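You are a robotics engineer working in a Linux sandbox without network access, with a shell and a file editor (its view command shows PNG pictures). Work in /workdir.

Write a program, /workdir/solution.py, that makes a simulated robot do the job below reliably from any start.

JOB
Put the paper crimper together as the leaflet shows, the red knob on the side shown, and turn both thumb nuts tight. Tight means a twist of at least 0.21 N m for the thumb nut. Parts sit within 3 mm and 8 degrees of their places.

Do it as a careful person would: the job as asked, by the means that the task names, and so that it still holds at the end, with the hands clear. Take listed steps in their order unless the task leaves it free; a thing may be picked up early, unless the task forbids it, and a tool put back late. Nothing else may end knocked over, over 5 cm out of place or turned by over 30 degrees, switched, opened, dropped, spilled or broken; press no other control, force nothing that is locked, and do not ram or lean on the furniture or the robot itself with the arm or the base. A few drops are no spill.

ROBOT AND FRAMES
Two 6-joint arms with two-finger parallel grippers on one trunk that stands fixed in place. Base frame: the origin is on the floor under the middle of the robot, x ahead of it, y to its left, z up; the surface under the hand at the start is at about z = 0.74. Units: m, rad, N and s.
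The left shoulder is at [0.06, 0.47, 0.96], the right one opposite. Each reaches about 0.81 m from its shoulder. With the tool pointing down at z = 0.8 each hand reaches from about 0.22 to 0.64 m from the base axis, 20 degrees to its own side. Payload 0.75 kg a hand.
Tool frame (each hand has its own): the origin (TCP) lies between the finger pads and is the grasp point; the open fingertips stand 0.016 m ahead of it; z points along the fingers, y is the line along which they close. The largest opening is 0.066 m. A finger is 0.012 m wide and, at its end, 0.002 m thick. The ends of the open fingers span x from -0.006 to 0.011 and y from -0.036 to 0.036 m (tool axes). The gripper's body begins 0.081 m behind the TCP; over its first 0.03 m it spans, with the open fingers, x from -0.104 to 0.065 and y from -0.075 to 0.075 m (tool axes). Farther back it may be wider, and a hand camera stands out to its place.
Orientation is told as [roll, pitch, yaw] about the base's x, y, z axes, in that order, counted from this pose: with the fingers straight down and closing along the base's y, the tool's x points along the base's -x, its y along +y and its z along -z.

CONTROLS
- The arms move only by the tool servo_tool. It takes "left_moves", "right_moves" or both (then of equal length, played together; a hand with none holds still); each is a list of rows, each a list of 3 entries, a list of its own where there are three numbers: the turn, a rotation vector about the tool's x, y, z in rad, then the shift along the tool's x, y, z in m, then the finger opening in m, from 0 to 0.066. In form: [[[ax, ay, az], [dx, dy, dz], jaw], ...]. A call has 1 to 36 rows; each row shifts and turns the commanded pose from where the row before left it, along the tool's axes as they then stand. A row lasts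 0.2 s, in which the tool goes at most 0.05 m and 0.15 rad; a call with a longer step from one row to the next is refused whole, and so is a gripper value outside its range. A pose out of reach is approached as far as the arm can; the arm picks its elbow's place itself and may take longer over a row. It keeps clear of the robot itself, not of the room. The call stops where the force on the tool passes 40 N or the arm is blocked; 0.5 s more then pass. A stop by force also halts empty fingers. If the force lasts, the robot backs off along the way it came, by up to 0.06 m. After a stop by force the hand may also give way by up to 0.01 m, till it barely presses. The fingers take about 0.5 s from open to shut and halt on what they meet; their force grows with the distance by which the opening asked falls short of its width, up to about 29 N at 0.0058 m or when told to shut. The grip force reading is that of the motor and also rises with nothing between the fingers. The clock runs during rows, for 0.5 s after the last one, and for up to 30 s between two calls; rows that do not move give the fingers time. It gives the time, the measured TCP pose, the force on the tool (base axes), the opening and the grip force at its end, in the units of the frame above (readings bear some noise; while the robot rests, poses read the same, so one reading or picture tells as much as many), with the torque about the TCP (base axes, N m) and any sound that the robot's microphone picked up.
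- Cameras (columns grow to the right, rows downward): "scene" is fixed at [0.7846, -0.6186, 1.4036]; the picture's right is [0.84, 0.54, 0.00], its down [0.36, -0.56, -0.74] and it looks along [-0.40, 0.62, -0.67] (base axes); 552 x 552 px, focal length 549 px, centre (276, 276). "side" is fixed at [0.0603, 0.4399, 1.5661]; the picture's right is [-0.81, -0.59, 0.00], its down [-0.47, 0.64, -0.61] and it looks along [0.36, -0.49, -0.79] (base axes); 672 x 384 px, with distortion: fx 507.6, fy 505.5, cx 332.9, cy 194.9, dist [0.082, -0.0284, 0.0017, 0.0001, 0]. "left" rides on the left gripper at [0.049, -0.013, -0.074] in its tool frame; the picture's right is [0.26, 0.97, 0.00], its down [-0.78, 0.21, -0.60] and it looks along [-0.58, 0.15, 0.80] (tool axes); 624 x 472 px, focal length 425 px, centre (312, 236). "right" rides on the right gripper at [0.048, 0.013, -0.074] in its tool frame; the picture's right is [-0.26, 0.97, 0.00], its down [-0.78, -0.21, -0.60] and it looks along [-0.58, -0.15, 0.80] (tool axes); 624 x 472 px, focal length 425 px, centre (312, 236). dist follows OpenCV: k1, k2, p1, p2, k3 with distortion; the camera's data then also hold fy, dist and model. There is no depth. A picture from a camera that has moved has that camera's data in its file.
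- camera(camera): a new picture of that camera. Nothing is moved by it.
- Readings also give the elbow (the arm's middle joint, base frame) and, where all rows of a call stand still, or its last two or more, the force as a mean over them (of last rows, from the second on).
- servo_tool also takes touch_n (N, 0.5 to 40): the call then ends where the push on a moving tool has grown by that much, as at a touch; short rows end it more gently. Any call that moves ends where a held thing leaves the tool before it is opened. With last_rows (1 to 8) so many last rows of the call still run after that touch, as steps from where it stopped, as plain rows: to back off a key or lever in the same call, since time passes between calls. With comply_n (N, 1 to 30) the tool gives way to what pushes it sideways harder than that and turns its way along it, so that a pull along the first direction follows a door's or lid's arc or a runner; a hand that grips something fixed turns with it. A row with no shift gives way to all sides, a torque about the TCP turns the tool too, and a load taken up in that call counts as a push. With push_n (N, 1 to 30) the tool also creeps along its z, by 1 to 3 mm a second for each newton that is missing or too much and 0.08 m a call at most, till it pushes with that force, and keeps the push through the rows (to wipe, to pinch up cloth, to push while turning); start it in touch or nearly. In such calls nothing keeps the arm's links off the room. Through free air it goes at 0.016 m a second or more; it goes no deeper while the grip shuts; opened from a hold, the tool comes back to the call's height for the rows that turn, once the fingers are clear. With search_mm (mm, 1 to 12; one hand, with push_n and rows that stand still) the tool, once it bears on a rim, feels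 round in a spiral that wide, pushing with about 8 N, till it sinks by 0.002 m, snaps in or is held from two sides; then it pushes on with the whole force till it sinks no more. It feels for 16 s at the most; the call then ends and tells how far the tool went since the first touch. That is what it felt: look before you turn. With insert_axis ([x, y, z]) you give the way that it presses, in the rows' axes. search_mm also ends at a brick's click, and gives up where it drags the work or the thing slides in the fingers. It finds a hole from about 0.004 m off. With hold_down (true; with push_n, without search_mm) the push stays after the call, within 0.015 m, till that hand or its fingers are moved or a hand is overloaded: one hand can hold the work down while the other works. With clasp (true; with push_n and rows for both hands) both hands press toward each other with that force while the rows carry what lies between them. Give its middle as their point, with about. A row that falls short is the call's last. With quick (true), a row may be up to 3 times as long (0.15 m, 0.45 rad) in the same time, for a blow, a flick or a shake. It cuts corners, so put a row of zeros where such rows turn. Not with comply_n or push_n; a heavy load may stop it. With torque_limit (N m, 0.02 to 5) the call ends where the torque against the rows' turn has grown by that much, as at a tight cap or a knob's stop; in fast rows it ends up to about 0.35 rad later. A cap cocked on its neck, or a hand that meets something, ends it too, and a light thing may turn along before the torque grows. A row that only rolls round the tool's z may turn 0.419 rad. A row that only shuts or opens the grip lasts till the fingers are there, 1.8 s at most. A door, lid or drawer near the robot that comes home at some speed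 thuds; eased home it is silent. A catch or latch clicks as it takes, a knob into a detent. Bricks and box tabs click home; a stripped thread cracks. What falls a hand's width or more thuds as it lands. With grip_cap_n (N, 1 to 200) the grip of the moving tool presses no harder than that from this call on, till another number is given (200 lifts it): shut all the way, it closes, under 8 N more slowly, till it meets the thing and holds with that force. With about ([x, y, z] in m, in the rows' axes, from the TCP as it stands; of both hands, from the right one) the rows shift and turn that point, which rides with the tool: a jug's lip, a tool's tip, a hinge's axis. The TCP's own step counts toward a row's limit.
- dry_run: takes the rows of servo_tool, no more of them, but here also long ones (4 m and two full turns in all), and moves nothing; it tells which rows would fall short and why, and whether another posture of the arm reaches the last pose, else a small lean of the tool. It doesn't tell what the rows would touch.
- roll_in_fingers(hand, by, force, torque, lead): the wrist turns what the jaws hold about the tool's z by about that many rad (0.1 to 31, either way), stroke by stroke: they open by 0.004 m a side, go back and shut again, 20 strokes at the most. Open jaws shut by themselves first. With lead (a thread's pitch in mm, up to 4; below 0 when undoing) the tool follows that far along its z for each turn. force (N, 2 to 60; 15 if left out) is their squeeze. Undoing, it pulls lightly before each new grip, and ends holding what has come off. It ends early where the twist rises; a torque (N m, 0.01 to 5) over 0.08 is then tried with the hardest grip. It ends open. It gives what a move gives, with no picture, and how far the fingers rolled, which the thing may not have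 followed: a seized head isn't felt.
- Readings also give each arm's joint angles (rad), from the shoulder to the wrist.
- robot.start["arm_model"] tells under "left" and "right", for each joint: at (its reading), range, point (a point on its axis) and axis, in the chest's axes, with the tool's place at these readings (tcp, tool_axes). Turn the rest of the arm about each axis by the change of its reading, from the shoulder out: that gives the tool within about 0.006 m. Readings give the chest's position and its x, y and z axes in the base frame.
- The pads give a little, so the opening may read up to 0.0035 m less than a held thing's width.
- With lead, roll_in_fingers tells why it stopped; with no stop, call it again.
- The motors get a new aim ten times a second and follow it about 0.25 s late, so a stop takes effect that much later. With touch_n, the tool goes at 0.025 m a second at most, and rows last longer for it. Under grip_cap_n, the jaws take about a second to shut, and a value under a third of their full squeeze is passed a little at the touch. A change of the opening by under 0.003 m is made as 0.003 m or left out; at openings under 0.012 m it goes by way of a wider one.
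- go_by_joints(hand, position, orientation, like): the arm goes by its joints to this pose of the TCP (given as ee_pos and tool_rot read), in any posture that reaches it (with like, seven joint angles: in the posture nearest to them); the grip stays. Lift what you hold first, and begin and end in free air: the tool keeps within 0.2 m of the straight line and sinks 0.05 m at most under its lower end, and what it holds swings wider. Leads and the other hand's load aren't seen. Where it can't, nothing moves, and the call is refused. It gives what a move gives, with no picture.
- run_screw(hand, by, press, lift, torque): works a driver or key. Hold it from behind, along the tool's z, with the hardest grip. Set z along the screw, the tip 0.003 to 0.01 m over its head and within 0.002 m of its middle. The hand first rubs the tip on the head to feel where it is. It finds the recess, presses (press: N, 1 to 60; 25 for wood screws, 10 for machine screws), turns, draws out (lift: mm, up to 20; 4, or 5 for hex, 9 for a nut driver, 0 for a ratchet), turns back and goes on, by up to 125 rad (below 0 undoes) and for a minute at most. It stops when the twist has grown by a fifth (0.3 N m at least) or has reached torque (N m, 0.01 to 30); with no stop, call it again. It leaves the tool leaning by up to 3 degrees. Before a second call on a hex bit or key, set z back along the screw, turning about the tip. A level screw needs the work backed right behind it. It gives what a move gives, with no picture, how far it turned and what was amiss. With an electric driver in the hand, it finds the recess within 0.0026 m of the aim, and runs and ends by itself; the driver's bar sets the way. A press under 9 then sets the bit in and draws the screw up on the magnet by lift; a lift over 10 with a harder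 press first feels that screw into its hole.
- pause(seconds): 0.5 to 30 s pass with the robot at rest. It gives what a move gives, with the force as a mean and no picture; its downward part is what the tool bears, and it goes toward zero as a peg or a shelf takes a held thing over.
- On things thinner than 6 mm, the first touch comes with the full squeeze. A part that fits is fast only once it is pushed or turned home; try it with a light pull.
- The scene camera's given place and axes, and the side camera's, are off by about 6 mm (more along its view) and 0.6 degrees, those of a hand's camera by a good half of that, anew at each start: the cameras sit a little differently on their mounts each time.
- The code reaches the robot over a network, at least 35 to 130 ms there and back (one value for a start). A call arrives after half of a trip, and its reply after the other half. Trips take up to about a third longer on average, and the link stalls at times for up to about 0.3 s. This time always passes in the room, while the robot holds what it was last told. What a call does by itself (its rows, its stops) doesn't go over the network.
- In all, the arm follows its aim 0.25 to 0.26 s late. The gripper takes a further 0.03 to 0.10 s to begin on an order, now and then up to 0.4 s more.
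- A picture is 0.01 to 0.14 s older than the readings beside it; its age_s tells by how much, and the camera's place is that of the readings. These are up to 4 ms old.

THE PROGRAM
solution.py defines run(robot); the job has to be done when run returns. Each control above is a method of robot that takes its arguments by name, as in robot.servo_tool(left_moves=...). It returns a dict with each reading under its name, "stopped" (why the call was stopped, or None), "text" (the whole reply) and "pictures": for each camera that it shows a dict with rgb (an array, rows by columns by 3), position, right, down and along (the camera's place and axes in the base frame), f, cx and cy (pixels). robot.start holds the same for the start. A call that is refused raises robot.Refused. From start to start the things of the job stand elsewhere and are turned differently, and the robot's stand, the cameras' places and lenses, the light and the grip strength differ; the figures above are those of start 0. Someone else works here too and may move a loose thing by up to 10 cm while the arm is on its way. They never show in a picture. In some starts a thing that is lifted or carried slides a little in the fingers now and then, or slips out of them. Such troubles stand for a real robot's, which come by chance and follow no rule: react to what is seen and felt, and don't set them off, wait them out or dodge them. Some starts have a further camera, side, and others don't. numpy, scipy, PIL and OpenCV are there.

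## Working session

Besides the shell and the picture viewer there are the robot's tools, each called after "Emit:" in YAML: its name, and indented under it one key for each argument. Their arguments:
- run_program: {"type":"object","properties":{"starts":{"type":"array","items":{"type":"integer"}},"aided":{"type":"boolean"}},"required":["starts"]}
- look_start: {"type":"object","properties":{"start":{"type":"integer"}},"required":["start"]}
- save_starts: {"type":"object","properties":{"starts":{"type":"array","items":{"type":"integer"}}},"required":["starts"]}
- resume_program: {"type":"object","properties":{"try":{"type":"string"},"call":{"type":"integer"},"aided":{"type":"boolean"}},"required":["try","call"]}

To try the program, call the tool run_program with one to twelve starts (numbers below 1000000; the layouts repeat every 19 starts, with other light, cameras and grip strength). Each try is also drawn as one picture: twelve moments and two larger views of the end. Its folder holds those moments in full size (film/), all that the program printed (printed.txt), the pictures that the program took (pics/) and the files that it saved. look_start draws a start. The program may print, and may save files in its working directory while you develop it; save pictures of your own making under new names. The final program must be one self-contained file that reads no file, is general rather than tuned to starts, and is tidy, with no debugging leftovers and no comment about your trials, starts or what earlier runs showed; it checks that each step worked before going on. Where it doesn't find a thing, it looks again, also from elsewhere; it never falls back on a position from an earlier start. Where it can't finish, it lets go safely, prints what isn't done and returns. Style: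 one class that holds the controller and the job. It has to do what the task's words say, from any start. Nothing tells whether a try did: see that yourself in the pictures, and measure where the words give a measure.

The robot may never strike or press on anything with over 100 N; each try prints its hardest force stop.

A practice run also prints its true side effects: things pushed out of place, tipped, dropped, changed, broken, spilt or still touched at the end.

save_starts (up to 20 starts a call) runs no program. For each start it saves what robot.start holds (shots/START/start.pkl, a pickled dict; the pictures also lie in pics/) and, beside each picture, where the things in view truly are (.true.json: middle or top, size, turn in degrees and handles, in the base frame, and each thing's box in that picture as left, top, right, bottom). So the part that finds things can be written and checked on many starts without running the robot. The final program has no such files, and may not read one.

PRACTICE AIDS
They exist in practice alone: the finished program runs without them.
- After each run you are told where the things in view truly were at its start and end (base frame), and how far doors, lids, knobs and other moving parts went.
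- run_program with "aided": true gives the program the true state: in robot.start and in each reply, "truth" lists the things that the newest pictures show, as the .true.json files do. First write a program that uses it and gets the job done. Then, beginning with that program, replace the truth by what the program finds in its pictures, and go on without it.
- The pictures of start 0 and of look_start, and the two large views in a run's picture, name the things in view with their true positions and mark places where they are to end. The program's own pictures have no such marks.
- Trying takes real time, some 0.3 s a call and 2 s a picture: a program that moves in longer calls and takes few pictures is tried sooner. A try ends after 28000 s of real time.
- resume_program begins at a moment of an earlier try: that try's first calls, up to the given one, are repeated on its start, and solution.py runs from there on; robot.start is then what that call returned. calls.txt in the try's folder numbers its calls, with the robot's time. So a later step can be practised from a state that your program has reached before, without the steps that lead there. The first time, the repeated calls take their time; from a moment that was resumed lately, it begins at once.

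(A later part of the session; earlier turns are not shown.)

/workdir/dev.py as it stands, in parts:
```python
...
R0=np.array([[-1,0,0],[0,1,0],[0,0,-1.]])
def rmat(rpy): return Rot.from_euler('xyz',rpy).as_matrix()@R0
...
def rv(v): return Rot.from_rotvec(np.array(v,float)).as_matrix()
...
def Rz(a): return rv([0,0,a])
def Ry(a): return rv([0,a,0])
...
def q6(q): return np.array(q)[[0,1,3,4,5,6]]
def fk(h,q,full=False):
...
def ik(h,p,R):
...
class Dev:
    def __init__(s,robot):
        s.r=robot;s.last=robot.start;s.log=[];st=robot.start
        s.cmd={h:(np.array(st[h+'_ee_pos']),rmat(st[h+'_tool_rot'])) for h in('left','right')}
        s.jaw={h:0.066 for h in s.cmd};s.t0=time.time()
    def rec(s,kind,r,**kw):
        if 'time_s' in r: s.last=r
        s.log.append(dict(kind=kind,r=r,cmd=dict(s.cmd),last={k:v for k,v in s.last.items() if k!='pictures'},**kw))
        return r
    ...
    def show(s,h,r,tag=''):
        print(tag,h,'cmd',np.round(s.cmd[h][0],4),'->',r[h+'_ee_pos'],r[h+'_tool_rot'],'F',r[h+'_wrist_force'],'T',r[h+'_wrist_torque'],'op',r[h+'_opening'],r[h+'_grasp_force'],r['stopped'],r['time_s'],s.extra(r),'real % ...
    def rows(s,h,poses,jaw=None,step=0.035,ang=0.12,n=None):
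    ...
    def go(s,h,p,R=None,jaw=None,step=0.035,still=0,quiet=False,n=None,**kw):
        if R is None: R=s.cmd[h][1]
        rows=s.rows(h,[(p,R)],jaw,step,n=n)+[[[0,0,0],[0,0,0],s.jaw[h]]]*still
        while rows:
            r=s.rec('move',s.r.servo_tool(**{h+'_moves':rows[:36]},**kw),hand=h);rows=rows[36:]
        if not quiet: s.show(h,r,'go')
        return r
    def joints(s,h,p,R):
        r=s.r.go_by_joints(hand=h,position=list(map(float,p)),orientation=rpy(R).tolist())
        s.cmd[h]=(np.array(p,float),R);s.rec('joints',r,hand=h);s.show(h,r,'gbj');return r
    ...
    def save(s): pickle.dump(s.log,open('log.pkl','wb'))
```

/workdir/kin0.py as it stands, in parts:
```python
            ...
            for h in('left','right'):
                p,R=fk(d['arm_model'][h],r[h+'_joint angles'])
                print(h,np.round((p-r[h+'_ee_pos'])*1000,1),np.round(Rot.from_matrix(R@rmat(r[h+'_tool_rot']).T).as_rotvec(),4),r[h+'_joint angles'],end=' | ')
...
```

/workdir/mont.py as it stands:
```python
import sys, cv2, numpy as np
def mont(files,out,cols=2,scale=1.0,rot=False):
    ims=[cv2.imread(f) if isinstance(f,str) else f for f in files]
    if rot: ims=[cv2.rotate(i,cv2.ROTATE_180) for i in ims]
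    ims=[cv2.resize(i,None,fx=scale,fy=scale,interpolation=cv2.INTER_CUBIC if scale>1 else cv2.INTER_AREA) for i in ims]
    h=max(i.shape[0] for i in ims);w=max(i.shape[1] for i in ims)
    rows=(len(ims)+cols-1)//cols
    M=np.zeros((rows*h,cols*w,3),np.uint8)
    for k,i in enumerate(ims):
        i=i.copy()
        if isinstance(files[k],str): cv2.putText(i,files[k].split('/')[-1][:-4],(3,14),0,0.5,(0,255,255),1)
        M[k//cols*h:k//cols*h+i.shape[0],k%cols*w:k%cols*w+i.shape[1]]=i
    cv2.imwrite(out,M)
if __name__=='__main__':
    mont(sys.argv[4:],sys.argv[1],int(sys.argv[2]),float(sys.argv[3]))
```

View /workdir/v/b.png

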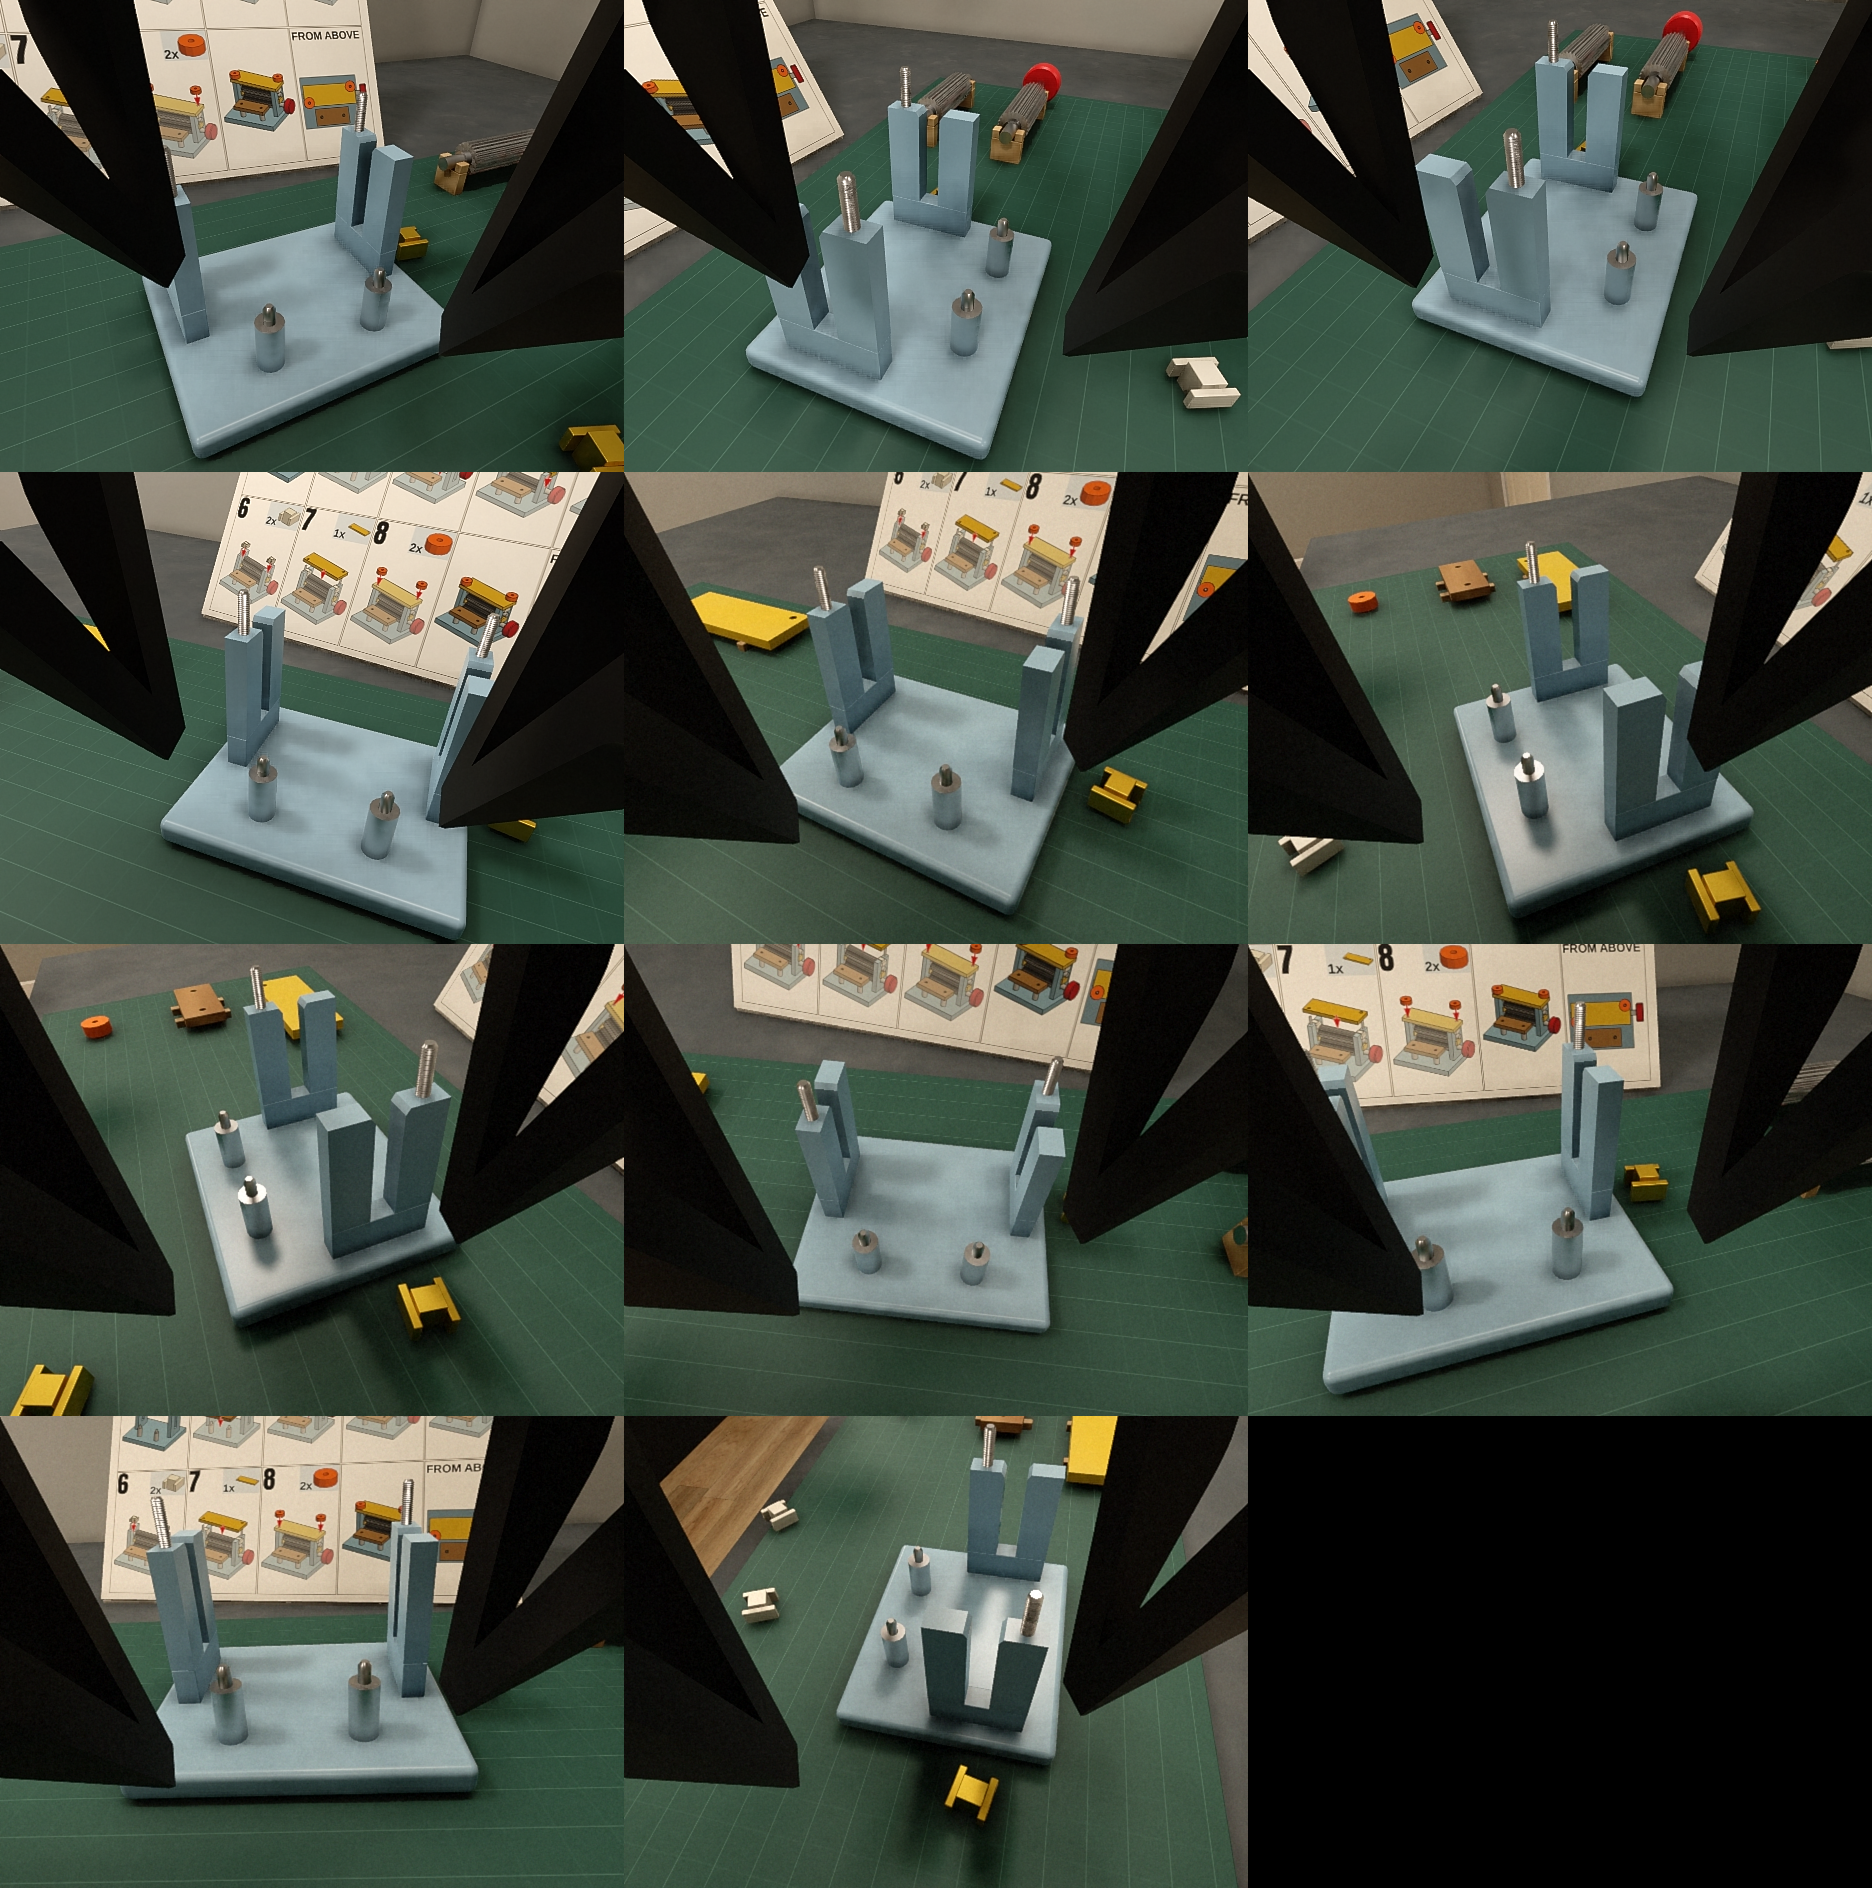

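View /workdir/v/c.png

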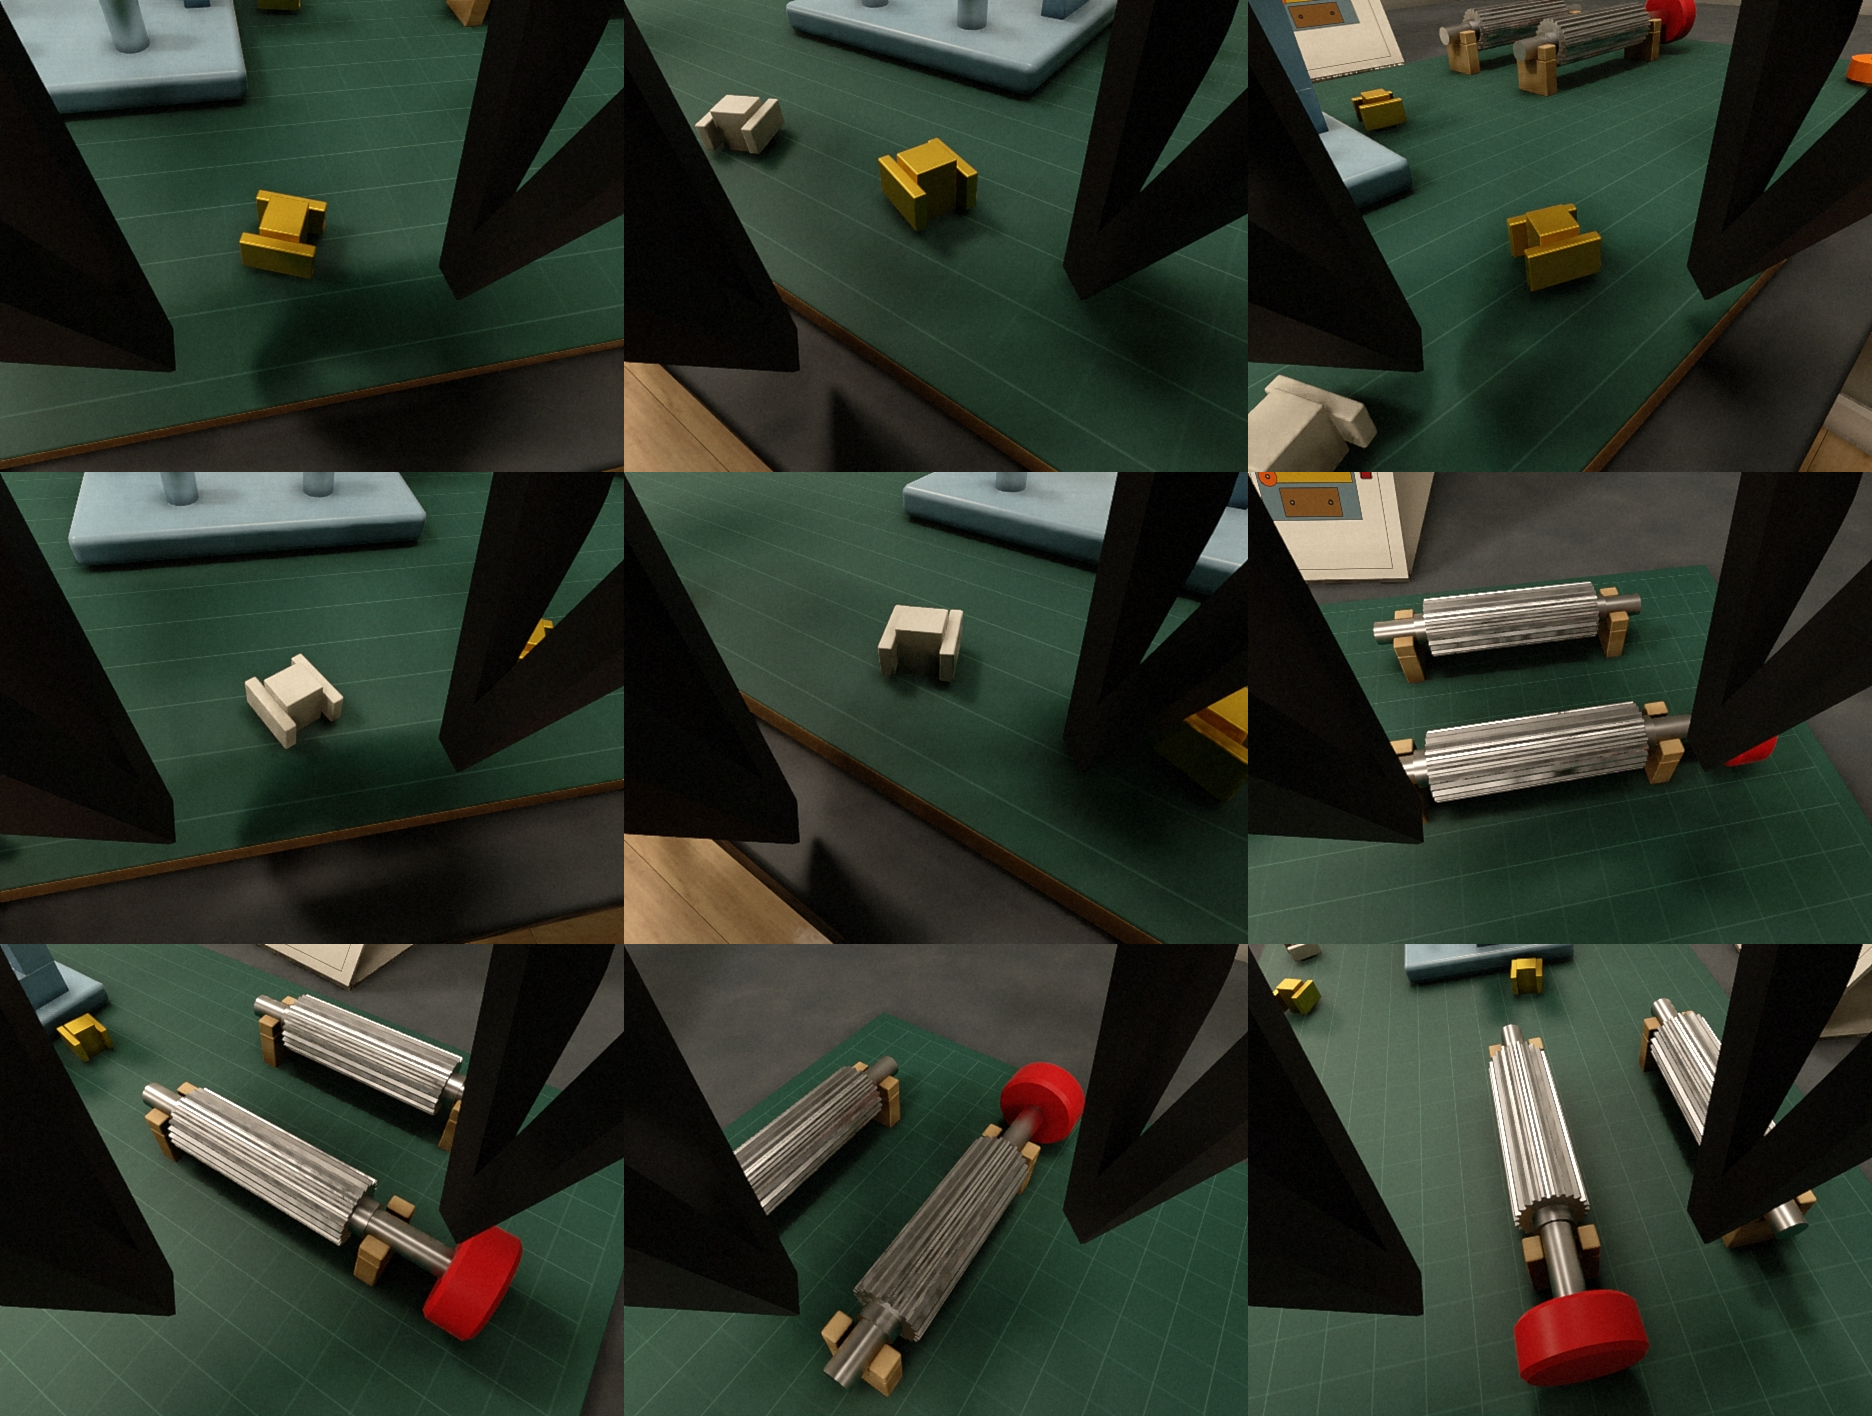

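```bash
cd /workdir
cat > zoom.py <<'E'
import cv2, numpy as np
def zoom(im,x0,y0,x1,y1,s,grid=20):
    c=cv2.resize(im[y0:y1,x0:x1],None,fx=s,fy=s,interpolation=cv2.INTER_CUBIC)
    if grid:
        for x in range((x0//grid+1)*grid,x1,grid):
            X=int((x-x0+.5)*s);cv2.line(c,(X,0),(X,8),(0,255,255),1);cv2.putText(c,str(x),(X-12,20),0,.35,(0,255,255),1)
        for y in range((y0//grid+1)*grid,y1,grid):
            Y=int((y-y0+.5)*s);cv2.line(c,(0,Y),(8,Y),(0,255,255),1);cv2.putText(c,str(y),(10,Y+4),0,.35,(0,255,255),1)
    return c
E
python3 -c "
from mont import mont
from zoom import zoom
import pickle,cv2
L=pickle.load(open('runs/004_start0/log.pkl','rb'))
P=[(l['tag'],l['r']['pictures'][l['cam']]['rgb'][::-1,::-1,::-1].copy()) for l in L if l['kind']=='pic']
mont([zoom(P[2][1],150,0,470,420,3,0),zoom(P[6][1],160,0,480,420,3,0)],'v/a.png',2,1.0)
"
```

```text
(no output)
```

View /workdir/v/a.png

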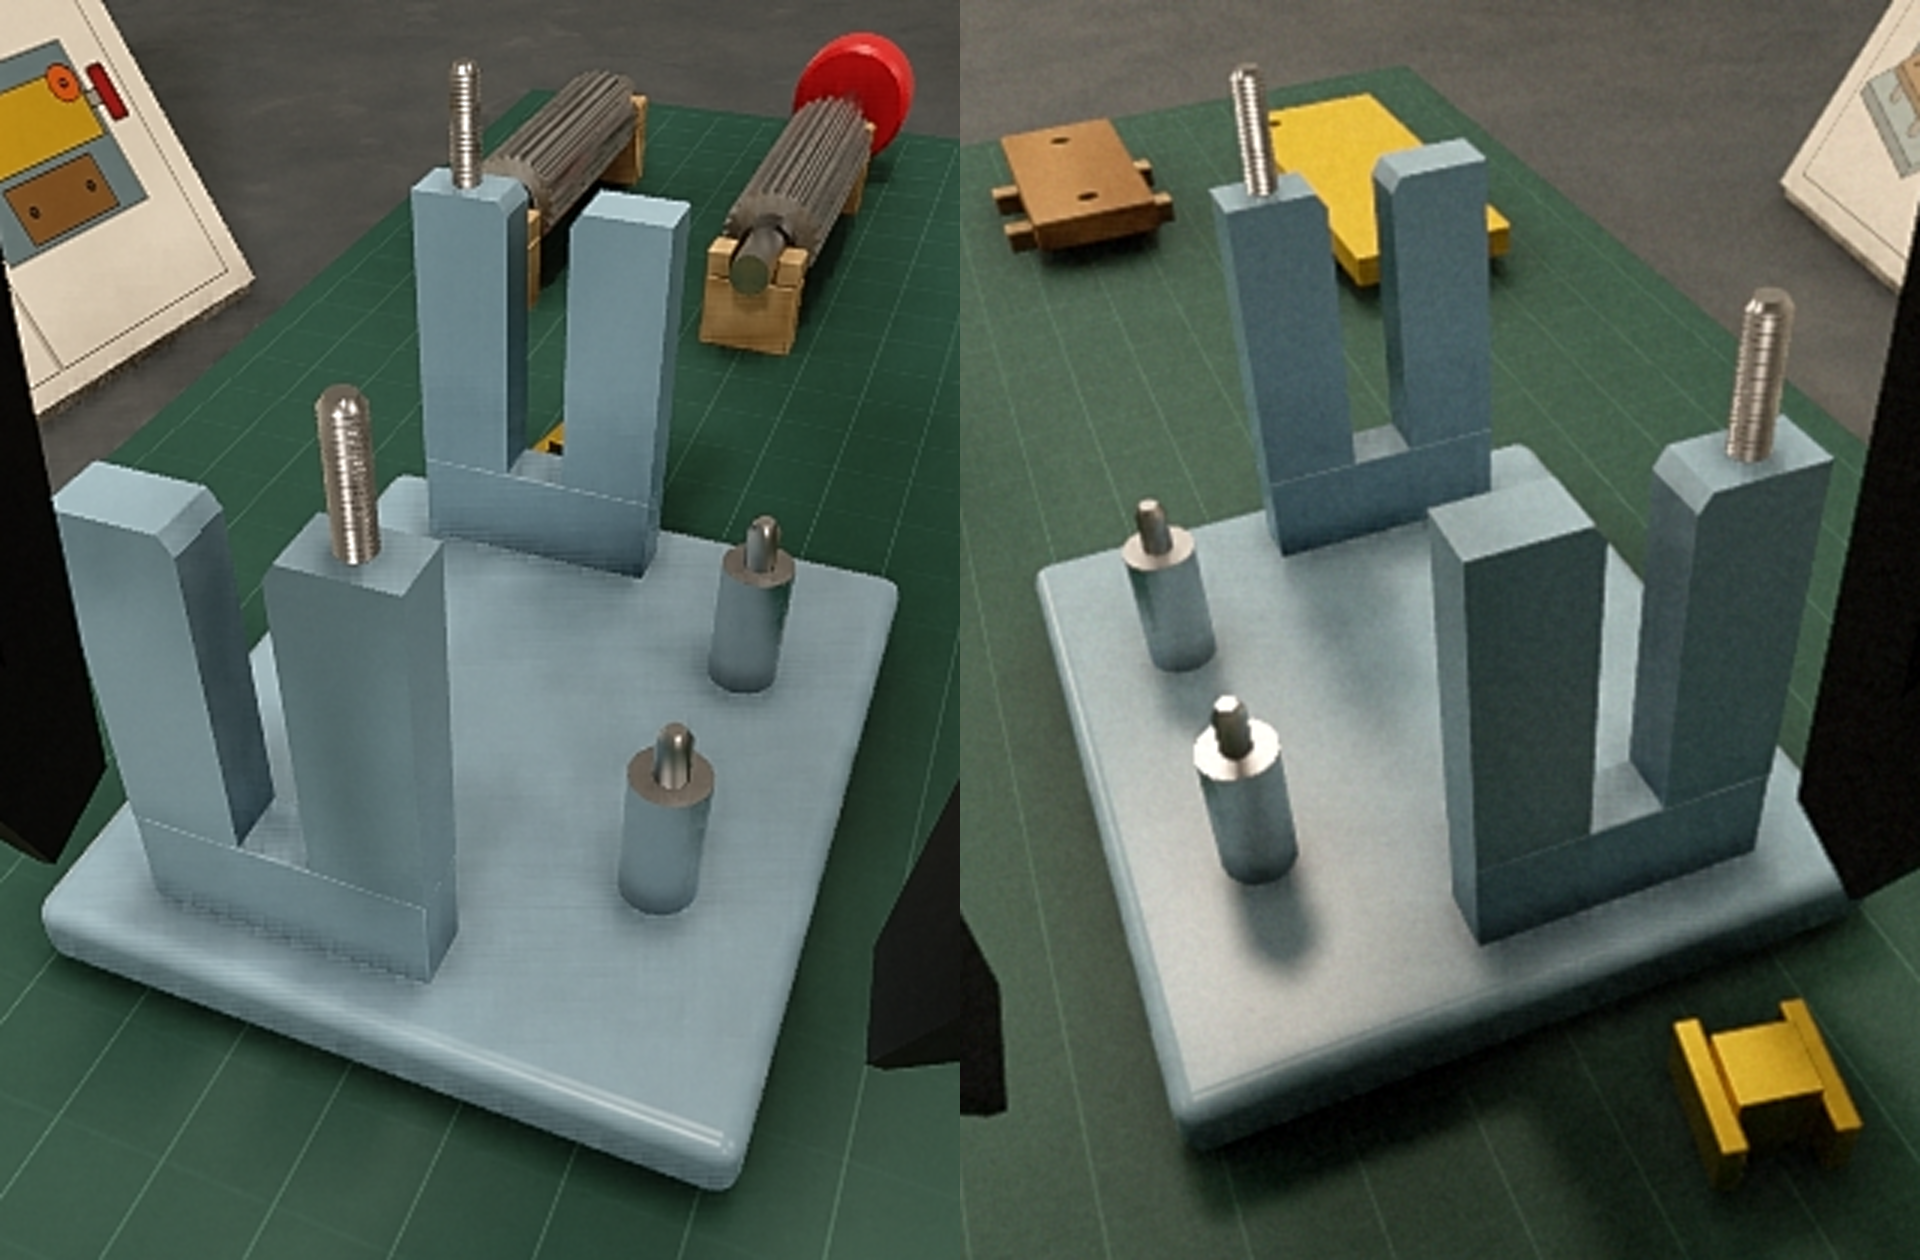

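```bash
cd /workdir; cat > ba0.py <<'E'
from dev import *
from scipy.optimize import least_squares
L=pickle.load(open('runs/004_start0/log.pkl','rb'))
P=[l['r']['pictures'][l['cam']] for l in L if l['kind']=='pic']
A="""W,Yo,H 53 497;W,Yi,H 95 463;-W,Yo,H 401 596;-W,Yi,H 444 542;-W,Yo,Zb 429 983;-W,Yi,Zb 457 928;S,Yo,Zs 238 845;S,Yi,Zs 273 795;-Xs,(Yi+Yo)/2,H 356 553;-Xs,(Yi+Yo)/2,118 343 388;W,-Yi,H 412 189;-W,-Yi,H 677 226;-W,-Yo,H 690 202;-W,-Yi,Zb 643 577;W,-Yi,Zb 430 535;S,-Yi,Zs 509 473;Xs,-(Yi+Yo)/2,H 466 183;Xs,-(Yi+Yo)/2,118 464 61;Xp,Yp,Zp 671 775;Xp,-Yp,Zp 758 564;Xp,Yp,Zq 676 728;Xp,-Yp,Zq 765 519;X0,75,Zb 738 1150;X0,-75,Zb 901 581;X0+125,75,Zb 38 905"""
B="""-W,-Yo,H 1465 563;-W,-Yi,H 1428 509;-W,-Yo,Zb 1481 945;W,-Yo,H 1833 458;W,-Yo,Zb 1754 850;S,-Yo,Zs 1663 808;-S,-Yo,Zs 1590 834;Xs,-(Yi+Yo)/2,H 1750 452;Xs,-(Yi+Yo)/2,118 1772 293;-W,Yi,H 1224 211;-W,Yo,H 1209 189;W,Yi,H 1485 159;-W,Yi,Zb 1283 555;W,Yi,Zb 1490 488;S,Yi,Zs 1409 450;-Xs,(Yi+Yo)/2,H 1262 190;-Xs,(Yi+Yo)/2,118 1245 67;Xp,-Yp,Zp 1238 745;Xp,Yp,Zp 1160 545;X0,-75,Zb 1180 1112;X0,75,Zb 1033 572"""
d0=dict(W=26,S=6,Yi=54,Yo=66,H=90,Zb=14,Zs=30,Xs=16,Xp=-50,Yp=30,Zp=40,Zq=50,X0=-80)
def res(x):
    d=dict(zip(d0,x[12:]));out=[]
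    for k,(txt,pic,ox) in enumerate(((A,P[2],150),(B,P[6],160-320))):
        R=rv(x[6*k:6*k+3])@np.array([pic['right'],pic['down'],pic['along']]).T;c=pic['position']*1000-[485,-25,749]+x[6*k+3:6*k+6]
        for it in txt.split(';'):
            e,u,v=it.split();X=R.T@(np.array(eval(e,d),float)-c)
            out+=[X[0]/X[2]*425+311.5-(623-((float(u)+.5)/3-.5+ox)),X[1]/X[2]*425+235.5-(471-((float(v)+.5)/3-.5))]
    return np.array(out)
s=least_squares(res,np.r_[np.zeros(12),list(d0.values())],loss='soft_l1')
print(np.round(s.x[:12],3),dict(zip(d0,np.round(s.x[12:],2).tolist())),np.round(s.fun,1))
E
python3 ba0.py
```

```text
[ 2.100e-02 -6.300e-02 -2.500e-02 -9.331e+00 -1.443e+00  1.649e+00
 -1.700e-02  4.000e-03  6.500e-02  2.633e+00 -3.245e+00  3.254e+00] {'W': 26.41, 'S': 6.62, 'Yi': 53.18, 'Yo': 64.99, 'H': 95.32, 'Zb': 14.24, 'Zs': 34.42, 'Xs': 17.47, 'Xp': -54.9, 'Yp': 30.56, 'Zp': 41.95, 'Zq': 52.18, 'X0': -80.77} [ 3.  -2.5 -0.3  0.9 -0.5  0.7  0.9  0.3 -0.2 -0.1 -0.2 -0.6 -0.  -0.5
 -0.3 -0.6 -0.7  0.6  0.1 -0.7 -0.5  0.2  1.  -0.3 -0.4 -0.5  0.3 -0.8
 -0.1  1.6  0.6 -0.5 -0.4 -0.2 -0.2  0.4  0.4  0.7 -0.1  0.2  0.2  0.2
 -0.2 -0.2  0.1 -0.5  0.2  0.9 -0.4  1.   0.1  0.5 -0.7 -0.8  0.3 -0.4
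  0.4  0.  -0.3  0.4 -0.4  0.3 -0.2  0.7  0.2 -0.1 -0.  -0.1 -0.3 -0.2
 -0.2 -0.1  0.3  0.5  0.5 -0.7 -0.4 -4.  -0.1  0.7 -0.  -0.3  0.3  0.6
 -0.1 -0.6  0.4 -0.3  0.4  0.1 -0.2  2. ]
```

```bash
cd /workdir; cat > solution.py <<'E'
import sys; sys.path.insert(0,'/workdir')
from dev import *
np.set_printoptions(precision=1,suppress=True,linewidth=200)
def run(robot):
    d=Dev(robot);h='right'
    d.joints('left',[0.3,0.35,1.0],R0)
    p=np.array([0.44,-0.1,0.92]);R=Rz(0.6)@Ry(-0.2)@R0
    d.joints(h,p,R)
    q0=ik(h,p,R);print(q0)
    def rep(tag,qc,r):
        qm=ik(h,r[h+'_ee_pos'],rmat(r[h+'_tool_rot']))
        _,_,J=fk(h,qm,True)
        print(tag,'cmd',(qc-q0)*1000,'q',(q6(r[h+'_joint angles'])-q0)*1000,'ik',(qm-q0)*1000,'tau*10',10*J.T@np.r_[r[h+'_wrist_force'],r[h+'_wrist_torque']],r['time_s'])
    seq=list(range(0,60,5))+list(range(60,-60,-5))+list(range(-60,1,5))
    for s in seq:
        qc=q0+s*1e-3
        r=d.go(h,*fk(h,qc),quiet=True,still=2);rep('S',qc,r)
    for i in range(3):
        r=d.rec('pause',robot.pause(seconds=2));rep('P',qc,r)
    for amp,n,rep_ in((0.04,8,1),(0.04,12,1),(0.04,8,2),(0.03,16,1)):
        poses=[]
        for k in range(n): poses+=[fk(h,q0+amp*(1-k/n)*(-1)**k)]*rep_
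        poses.append(fk(h,q0))
        r=d.rec('move',robot.servo_tool(right_moves=d.rows(h,poses,n=1)));rep('D',q0,r)
        d.go(h,*fk(h,q0+.05),quiet=True);r=d.go(h,*fk(h,q0),quiet=True);rep('back',q0,r)
    # push the frame's base
    d.go(h,[0.36,-0.05,0.85],R0,jaw=0.0)
    d.go(h,[0.375,-0.025,0.80],R0,jaw=0.0);d.pic(h)
    d.go(h,[0.375,-0.025,0.772],R0,jaw=0.0,step=0.01);d.pic(h)
    for k in range(8):
        d.go(h,[0.385+0.006*k,-0.025,0.772],R0,step=0.003,still=2)
    d.pic(h)
    d.go(h,[0.375,-0.025,0.80],R0,jaw=0.0)
    d.save()
E
```

```text
(no output)
```

Emit:
run_program:
  starts: [0]

```text
start 0: the program crashed; ended at 67 s after 55 calls; force stops 0; side effects: none; picture: runs/005_start0/film.png
truly, at the start (base frame, m): roller with red knob middle [0.469, -0.3, 0.777], turned -90.0 degrees; plain roller middle [0.554, -0.285, 0.777], turned -90.0 degrees; brass spacer block middle [0.328, -0.103, 0.758], turned -23.0 degrees; nylon pressure block middle [0.289, 0.073, 0.757], turned 144.0 degrees; brass spacer block middle [0.49, -0.126, 0.758], turned -10.0 degrees; nylon pressure block middle [0.32, -0.025, 0.757], turned -65.0 degrees; crimper bridge middle [0.55, 0.235, 0.761], turned -90.0 degrees; feed plate middle [0.455, 0.285, 0.762], turned -90.0 degrees; thumb nut middle [0.346, 0.287, 0.756], turned -79.0 degrees; thumb nut middle [0.312, -0.375, 0.756], turned 123.0 degrees; crimper frame middle [0.468, -0.025, 0.808], turned -90.0 degrees; crimper project board middle [0.45, -0.025, 0.759], turned -90.0 degrees
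truly, at the end (base frame, m): roller with red knob middle [0.469, -0.3, 0.777], turned -90.0 degrees; plain roller middle [0.554, -0.285, 0.777], turned -90.0 degrees; brass spacer block middle [0.328, -0.103, 0.758], turned -23.0 degrees; nylon pressure block middle [0.289, 0.073, 0.757], turned 144.0 degrees; brass spacer block middle [0.49, -0.126, 0.758], turned -10.0 degrees; nylon pressure block middle [0.32, -0.025, 0.757], turned -65.0 degrees; crimper bridge middle [0.55, 0.235, 0.761], turned -90.0 degrees; feed plate middle [0.455, 0.285, 0.762], turned -90.0 degrees; thumb nut middle [0.346, 0.287, 0.756], turned -79.0 degrees; thumb nut middle [0.312, -0.375, 0.756], turned 123.0 degrees; crimper frame middle [0.468, -0.025, 0.808], turned -90.0 degrees; crimper project board middle [0.45, -0.025, 0.759], turned -90.0 degrees; crimper leaflet middle [0.766, -0.025, 0.873], turned -98.0 degrees
k [-43.6 -18.4 -40.1 -37.  -43.1 -49.1] tau*10 [ -0.1  -6.1 -17.5  -1.2 -12.4  -0.6] 50.1
S cmd [-35. -35. -35. -35. -35. -35.] q [-33.9 -17.5 -31.8 -38.2 -36.  -32. ] ik [-34.6 -18.3 -31.8 -38.5 -38.7 -32. ] tau*10 [-3.5 -0.9 -1.  -1.  -1.6 -0.1] 51.2
S cmd [-30. -30. -30. -30. -30. -30.] q [-31.9 -17.5 -31.8 -31.2 -29.  -32. ] ik [-32.1 -17.5 -32.6 -29.7 -28.7 -33. ] tau*10 [ -0.5  -9.1 -11.3  -1.3  -5.9  -0.5] 52.4
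S cmd [-25. -25. -25. -25. -25. -25.] q [-26.9 -17.5 -19.8 -25.2 -31.  -29. ] ik [-26.8 -17.9 -19.3 -26.8 -31.9 -27.8] tau*10 [-3.4 -3.1 -0.  -0.8  0.9 -0.1] 53.5
S cmd [-20. -20. -20. -20. -20. -20.] q [-24.9 -16.5 -19.8 -17.2 -24.  -29. ] ik [-24.7 -16.  -18.2 -19.  -25.8 -25.5] tau*10 [  1.2 -10.3 -10.1  -0.4  -4.6  -0.1] 54.7
S cmd [-15. -15. -15. -15. -15. -15.] q [-17.9  -7.5 -12.8 -17.2 -15.  -22. ] ik [-18.3  -7.2 -11.9 -18.3 -17.7 -21. ] tau*10 [-7.2  2.  12.4 -2.7  8.  -0.2] 55.9
S cmd [-10. -10. -10. -10. -10. -10.] q [-14.9  -2.5 -10.8 -11.2 -10.  -12. ] ik [-14.   -2.3 -11.3 -11.7  -9.8  -9. ] tau*10 [-3.9 -7.5 -0.7 -1.8  1.4 -0.5] 57.0
S cmd [-5. -5. -5. -5. -5. -5.] q [-10.9   1.5  -2.8  -3.2  -8.   -8. ] ik [-10.2   0.1  -1.8  -2.9 -11.1  -7.8] tau*10 [  1.7 -12.  -11.9   0.2  -5.2  -0.3] 58.1
S cmd [0. 0. 0. 0. 0. 0.] q [-0.9  3.5  3.2 -3.2 -5.   1. ] ik [-0.8  4.3  3.2 -4.3 -5.8  2.3] tau*10 [  0.3 -14.1 -10.6   0.1  -2.9  -0.1] 59.3
P cmd [0. 0. 0. 0. 0. 0.] q [-0.9  4.5  4.2 -3.2 -5.   1. ] ik [-0.3  3.8  6.6 -3.6 -6.7  0.7] tau*10 [-3.3 -9.9 -5.8 -1.1 -0.7 -0. ] 61.9
P cmd [0. 0. 0. 0. 0. 0.] q [-0.9  4.5  6.2 -3.2 -5.   1. ] ik [-0.8  4.8  8.3 -2.3 -8.6 -0.2] tau*10 [ 1.3 -5.4 -1.9  0.2  0.5 -0.2] 64.4
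P cmd [0. 0. 0. 0. 0. 0.] q [-0.9  6.5  6.2 -3.2 -5.   1. ] ik [-0.3  5.3  8.1 -1.9 -7.   0. ] tau*10 [-5.8 -8.6 -4.4 -2.1 -0.  -0.2] 66.9
Traceback (most recent call last):
  File "solution.py", line 24, in run
    r=d.rec('move',robot.servo_tool(right_moves=d.rows(h,poses,n=1)));rep('D',q0,r)
                   ~~~~~~~~~~~~~~~~^^^^^^^^^^^^^^^^^^^^^^^^^^^^^^^^^
Refused: row 2 steps farther than a row can; nothing moved
```

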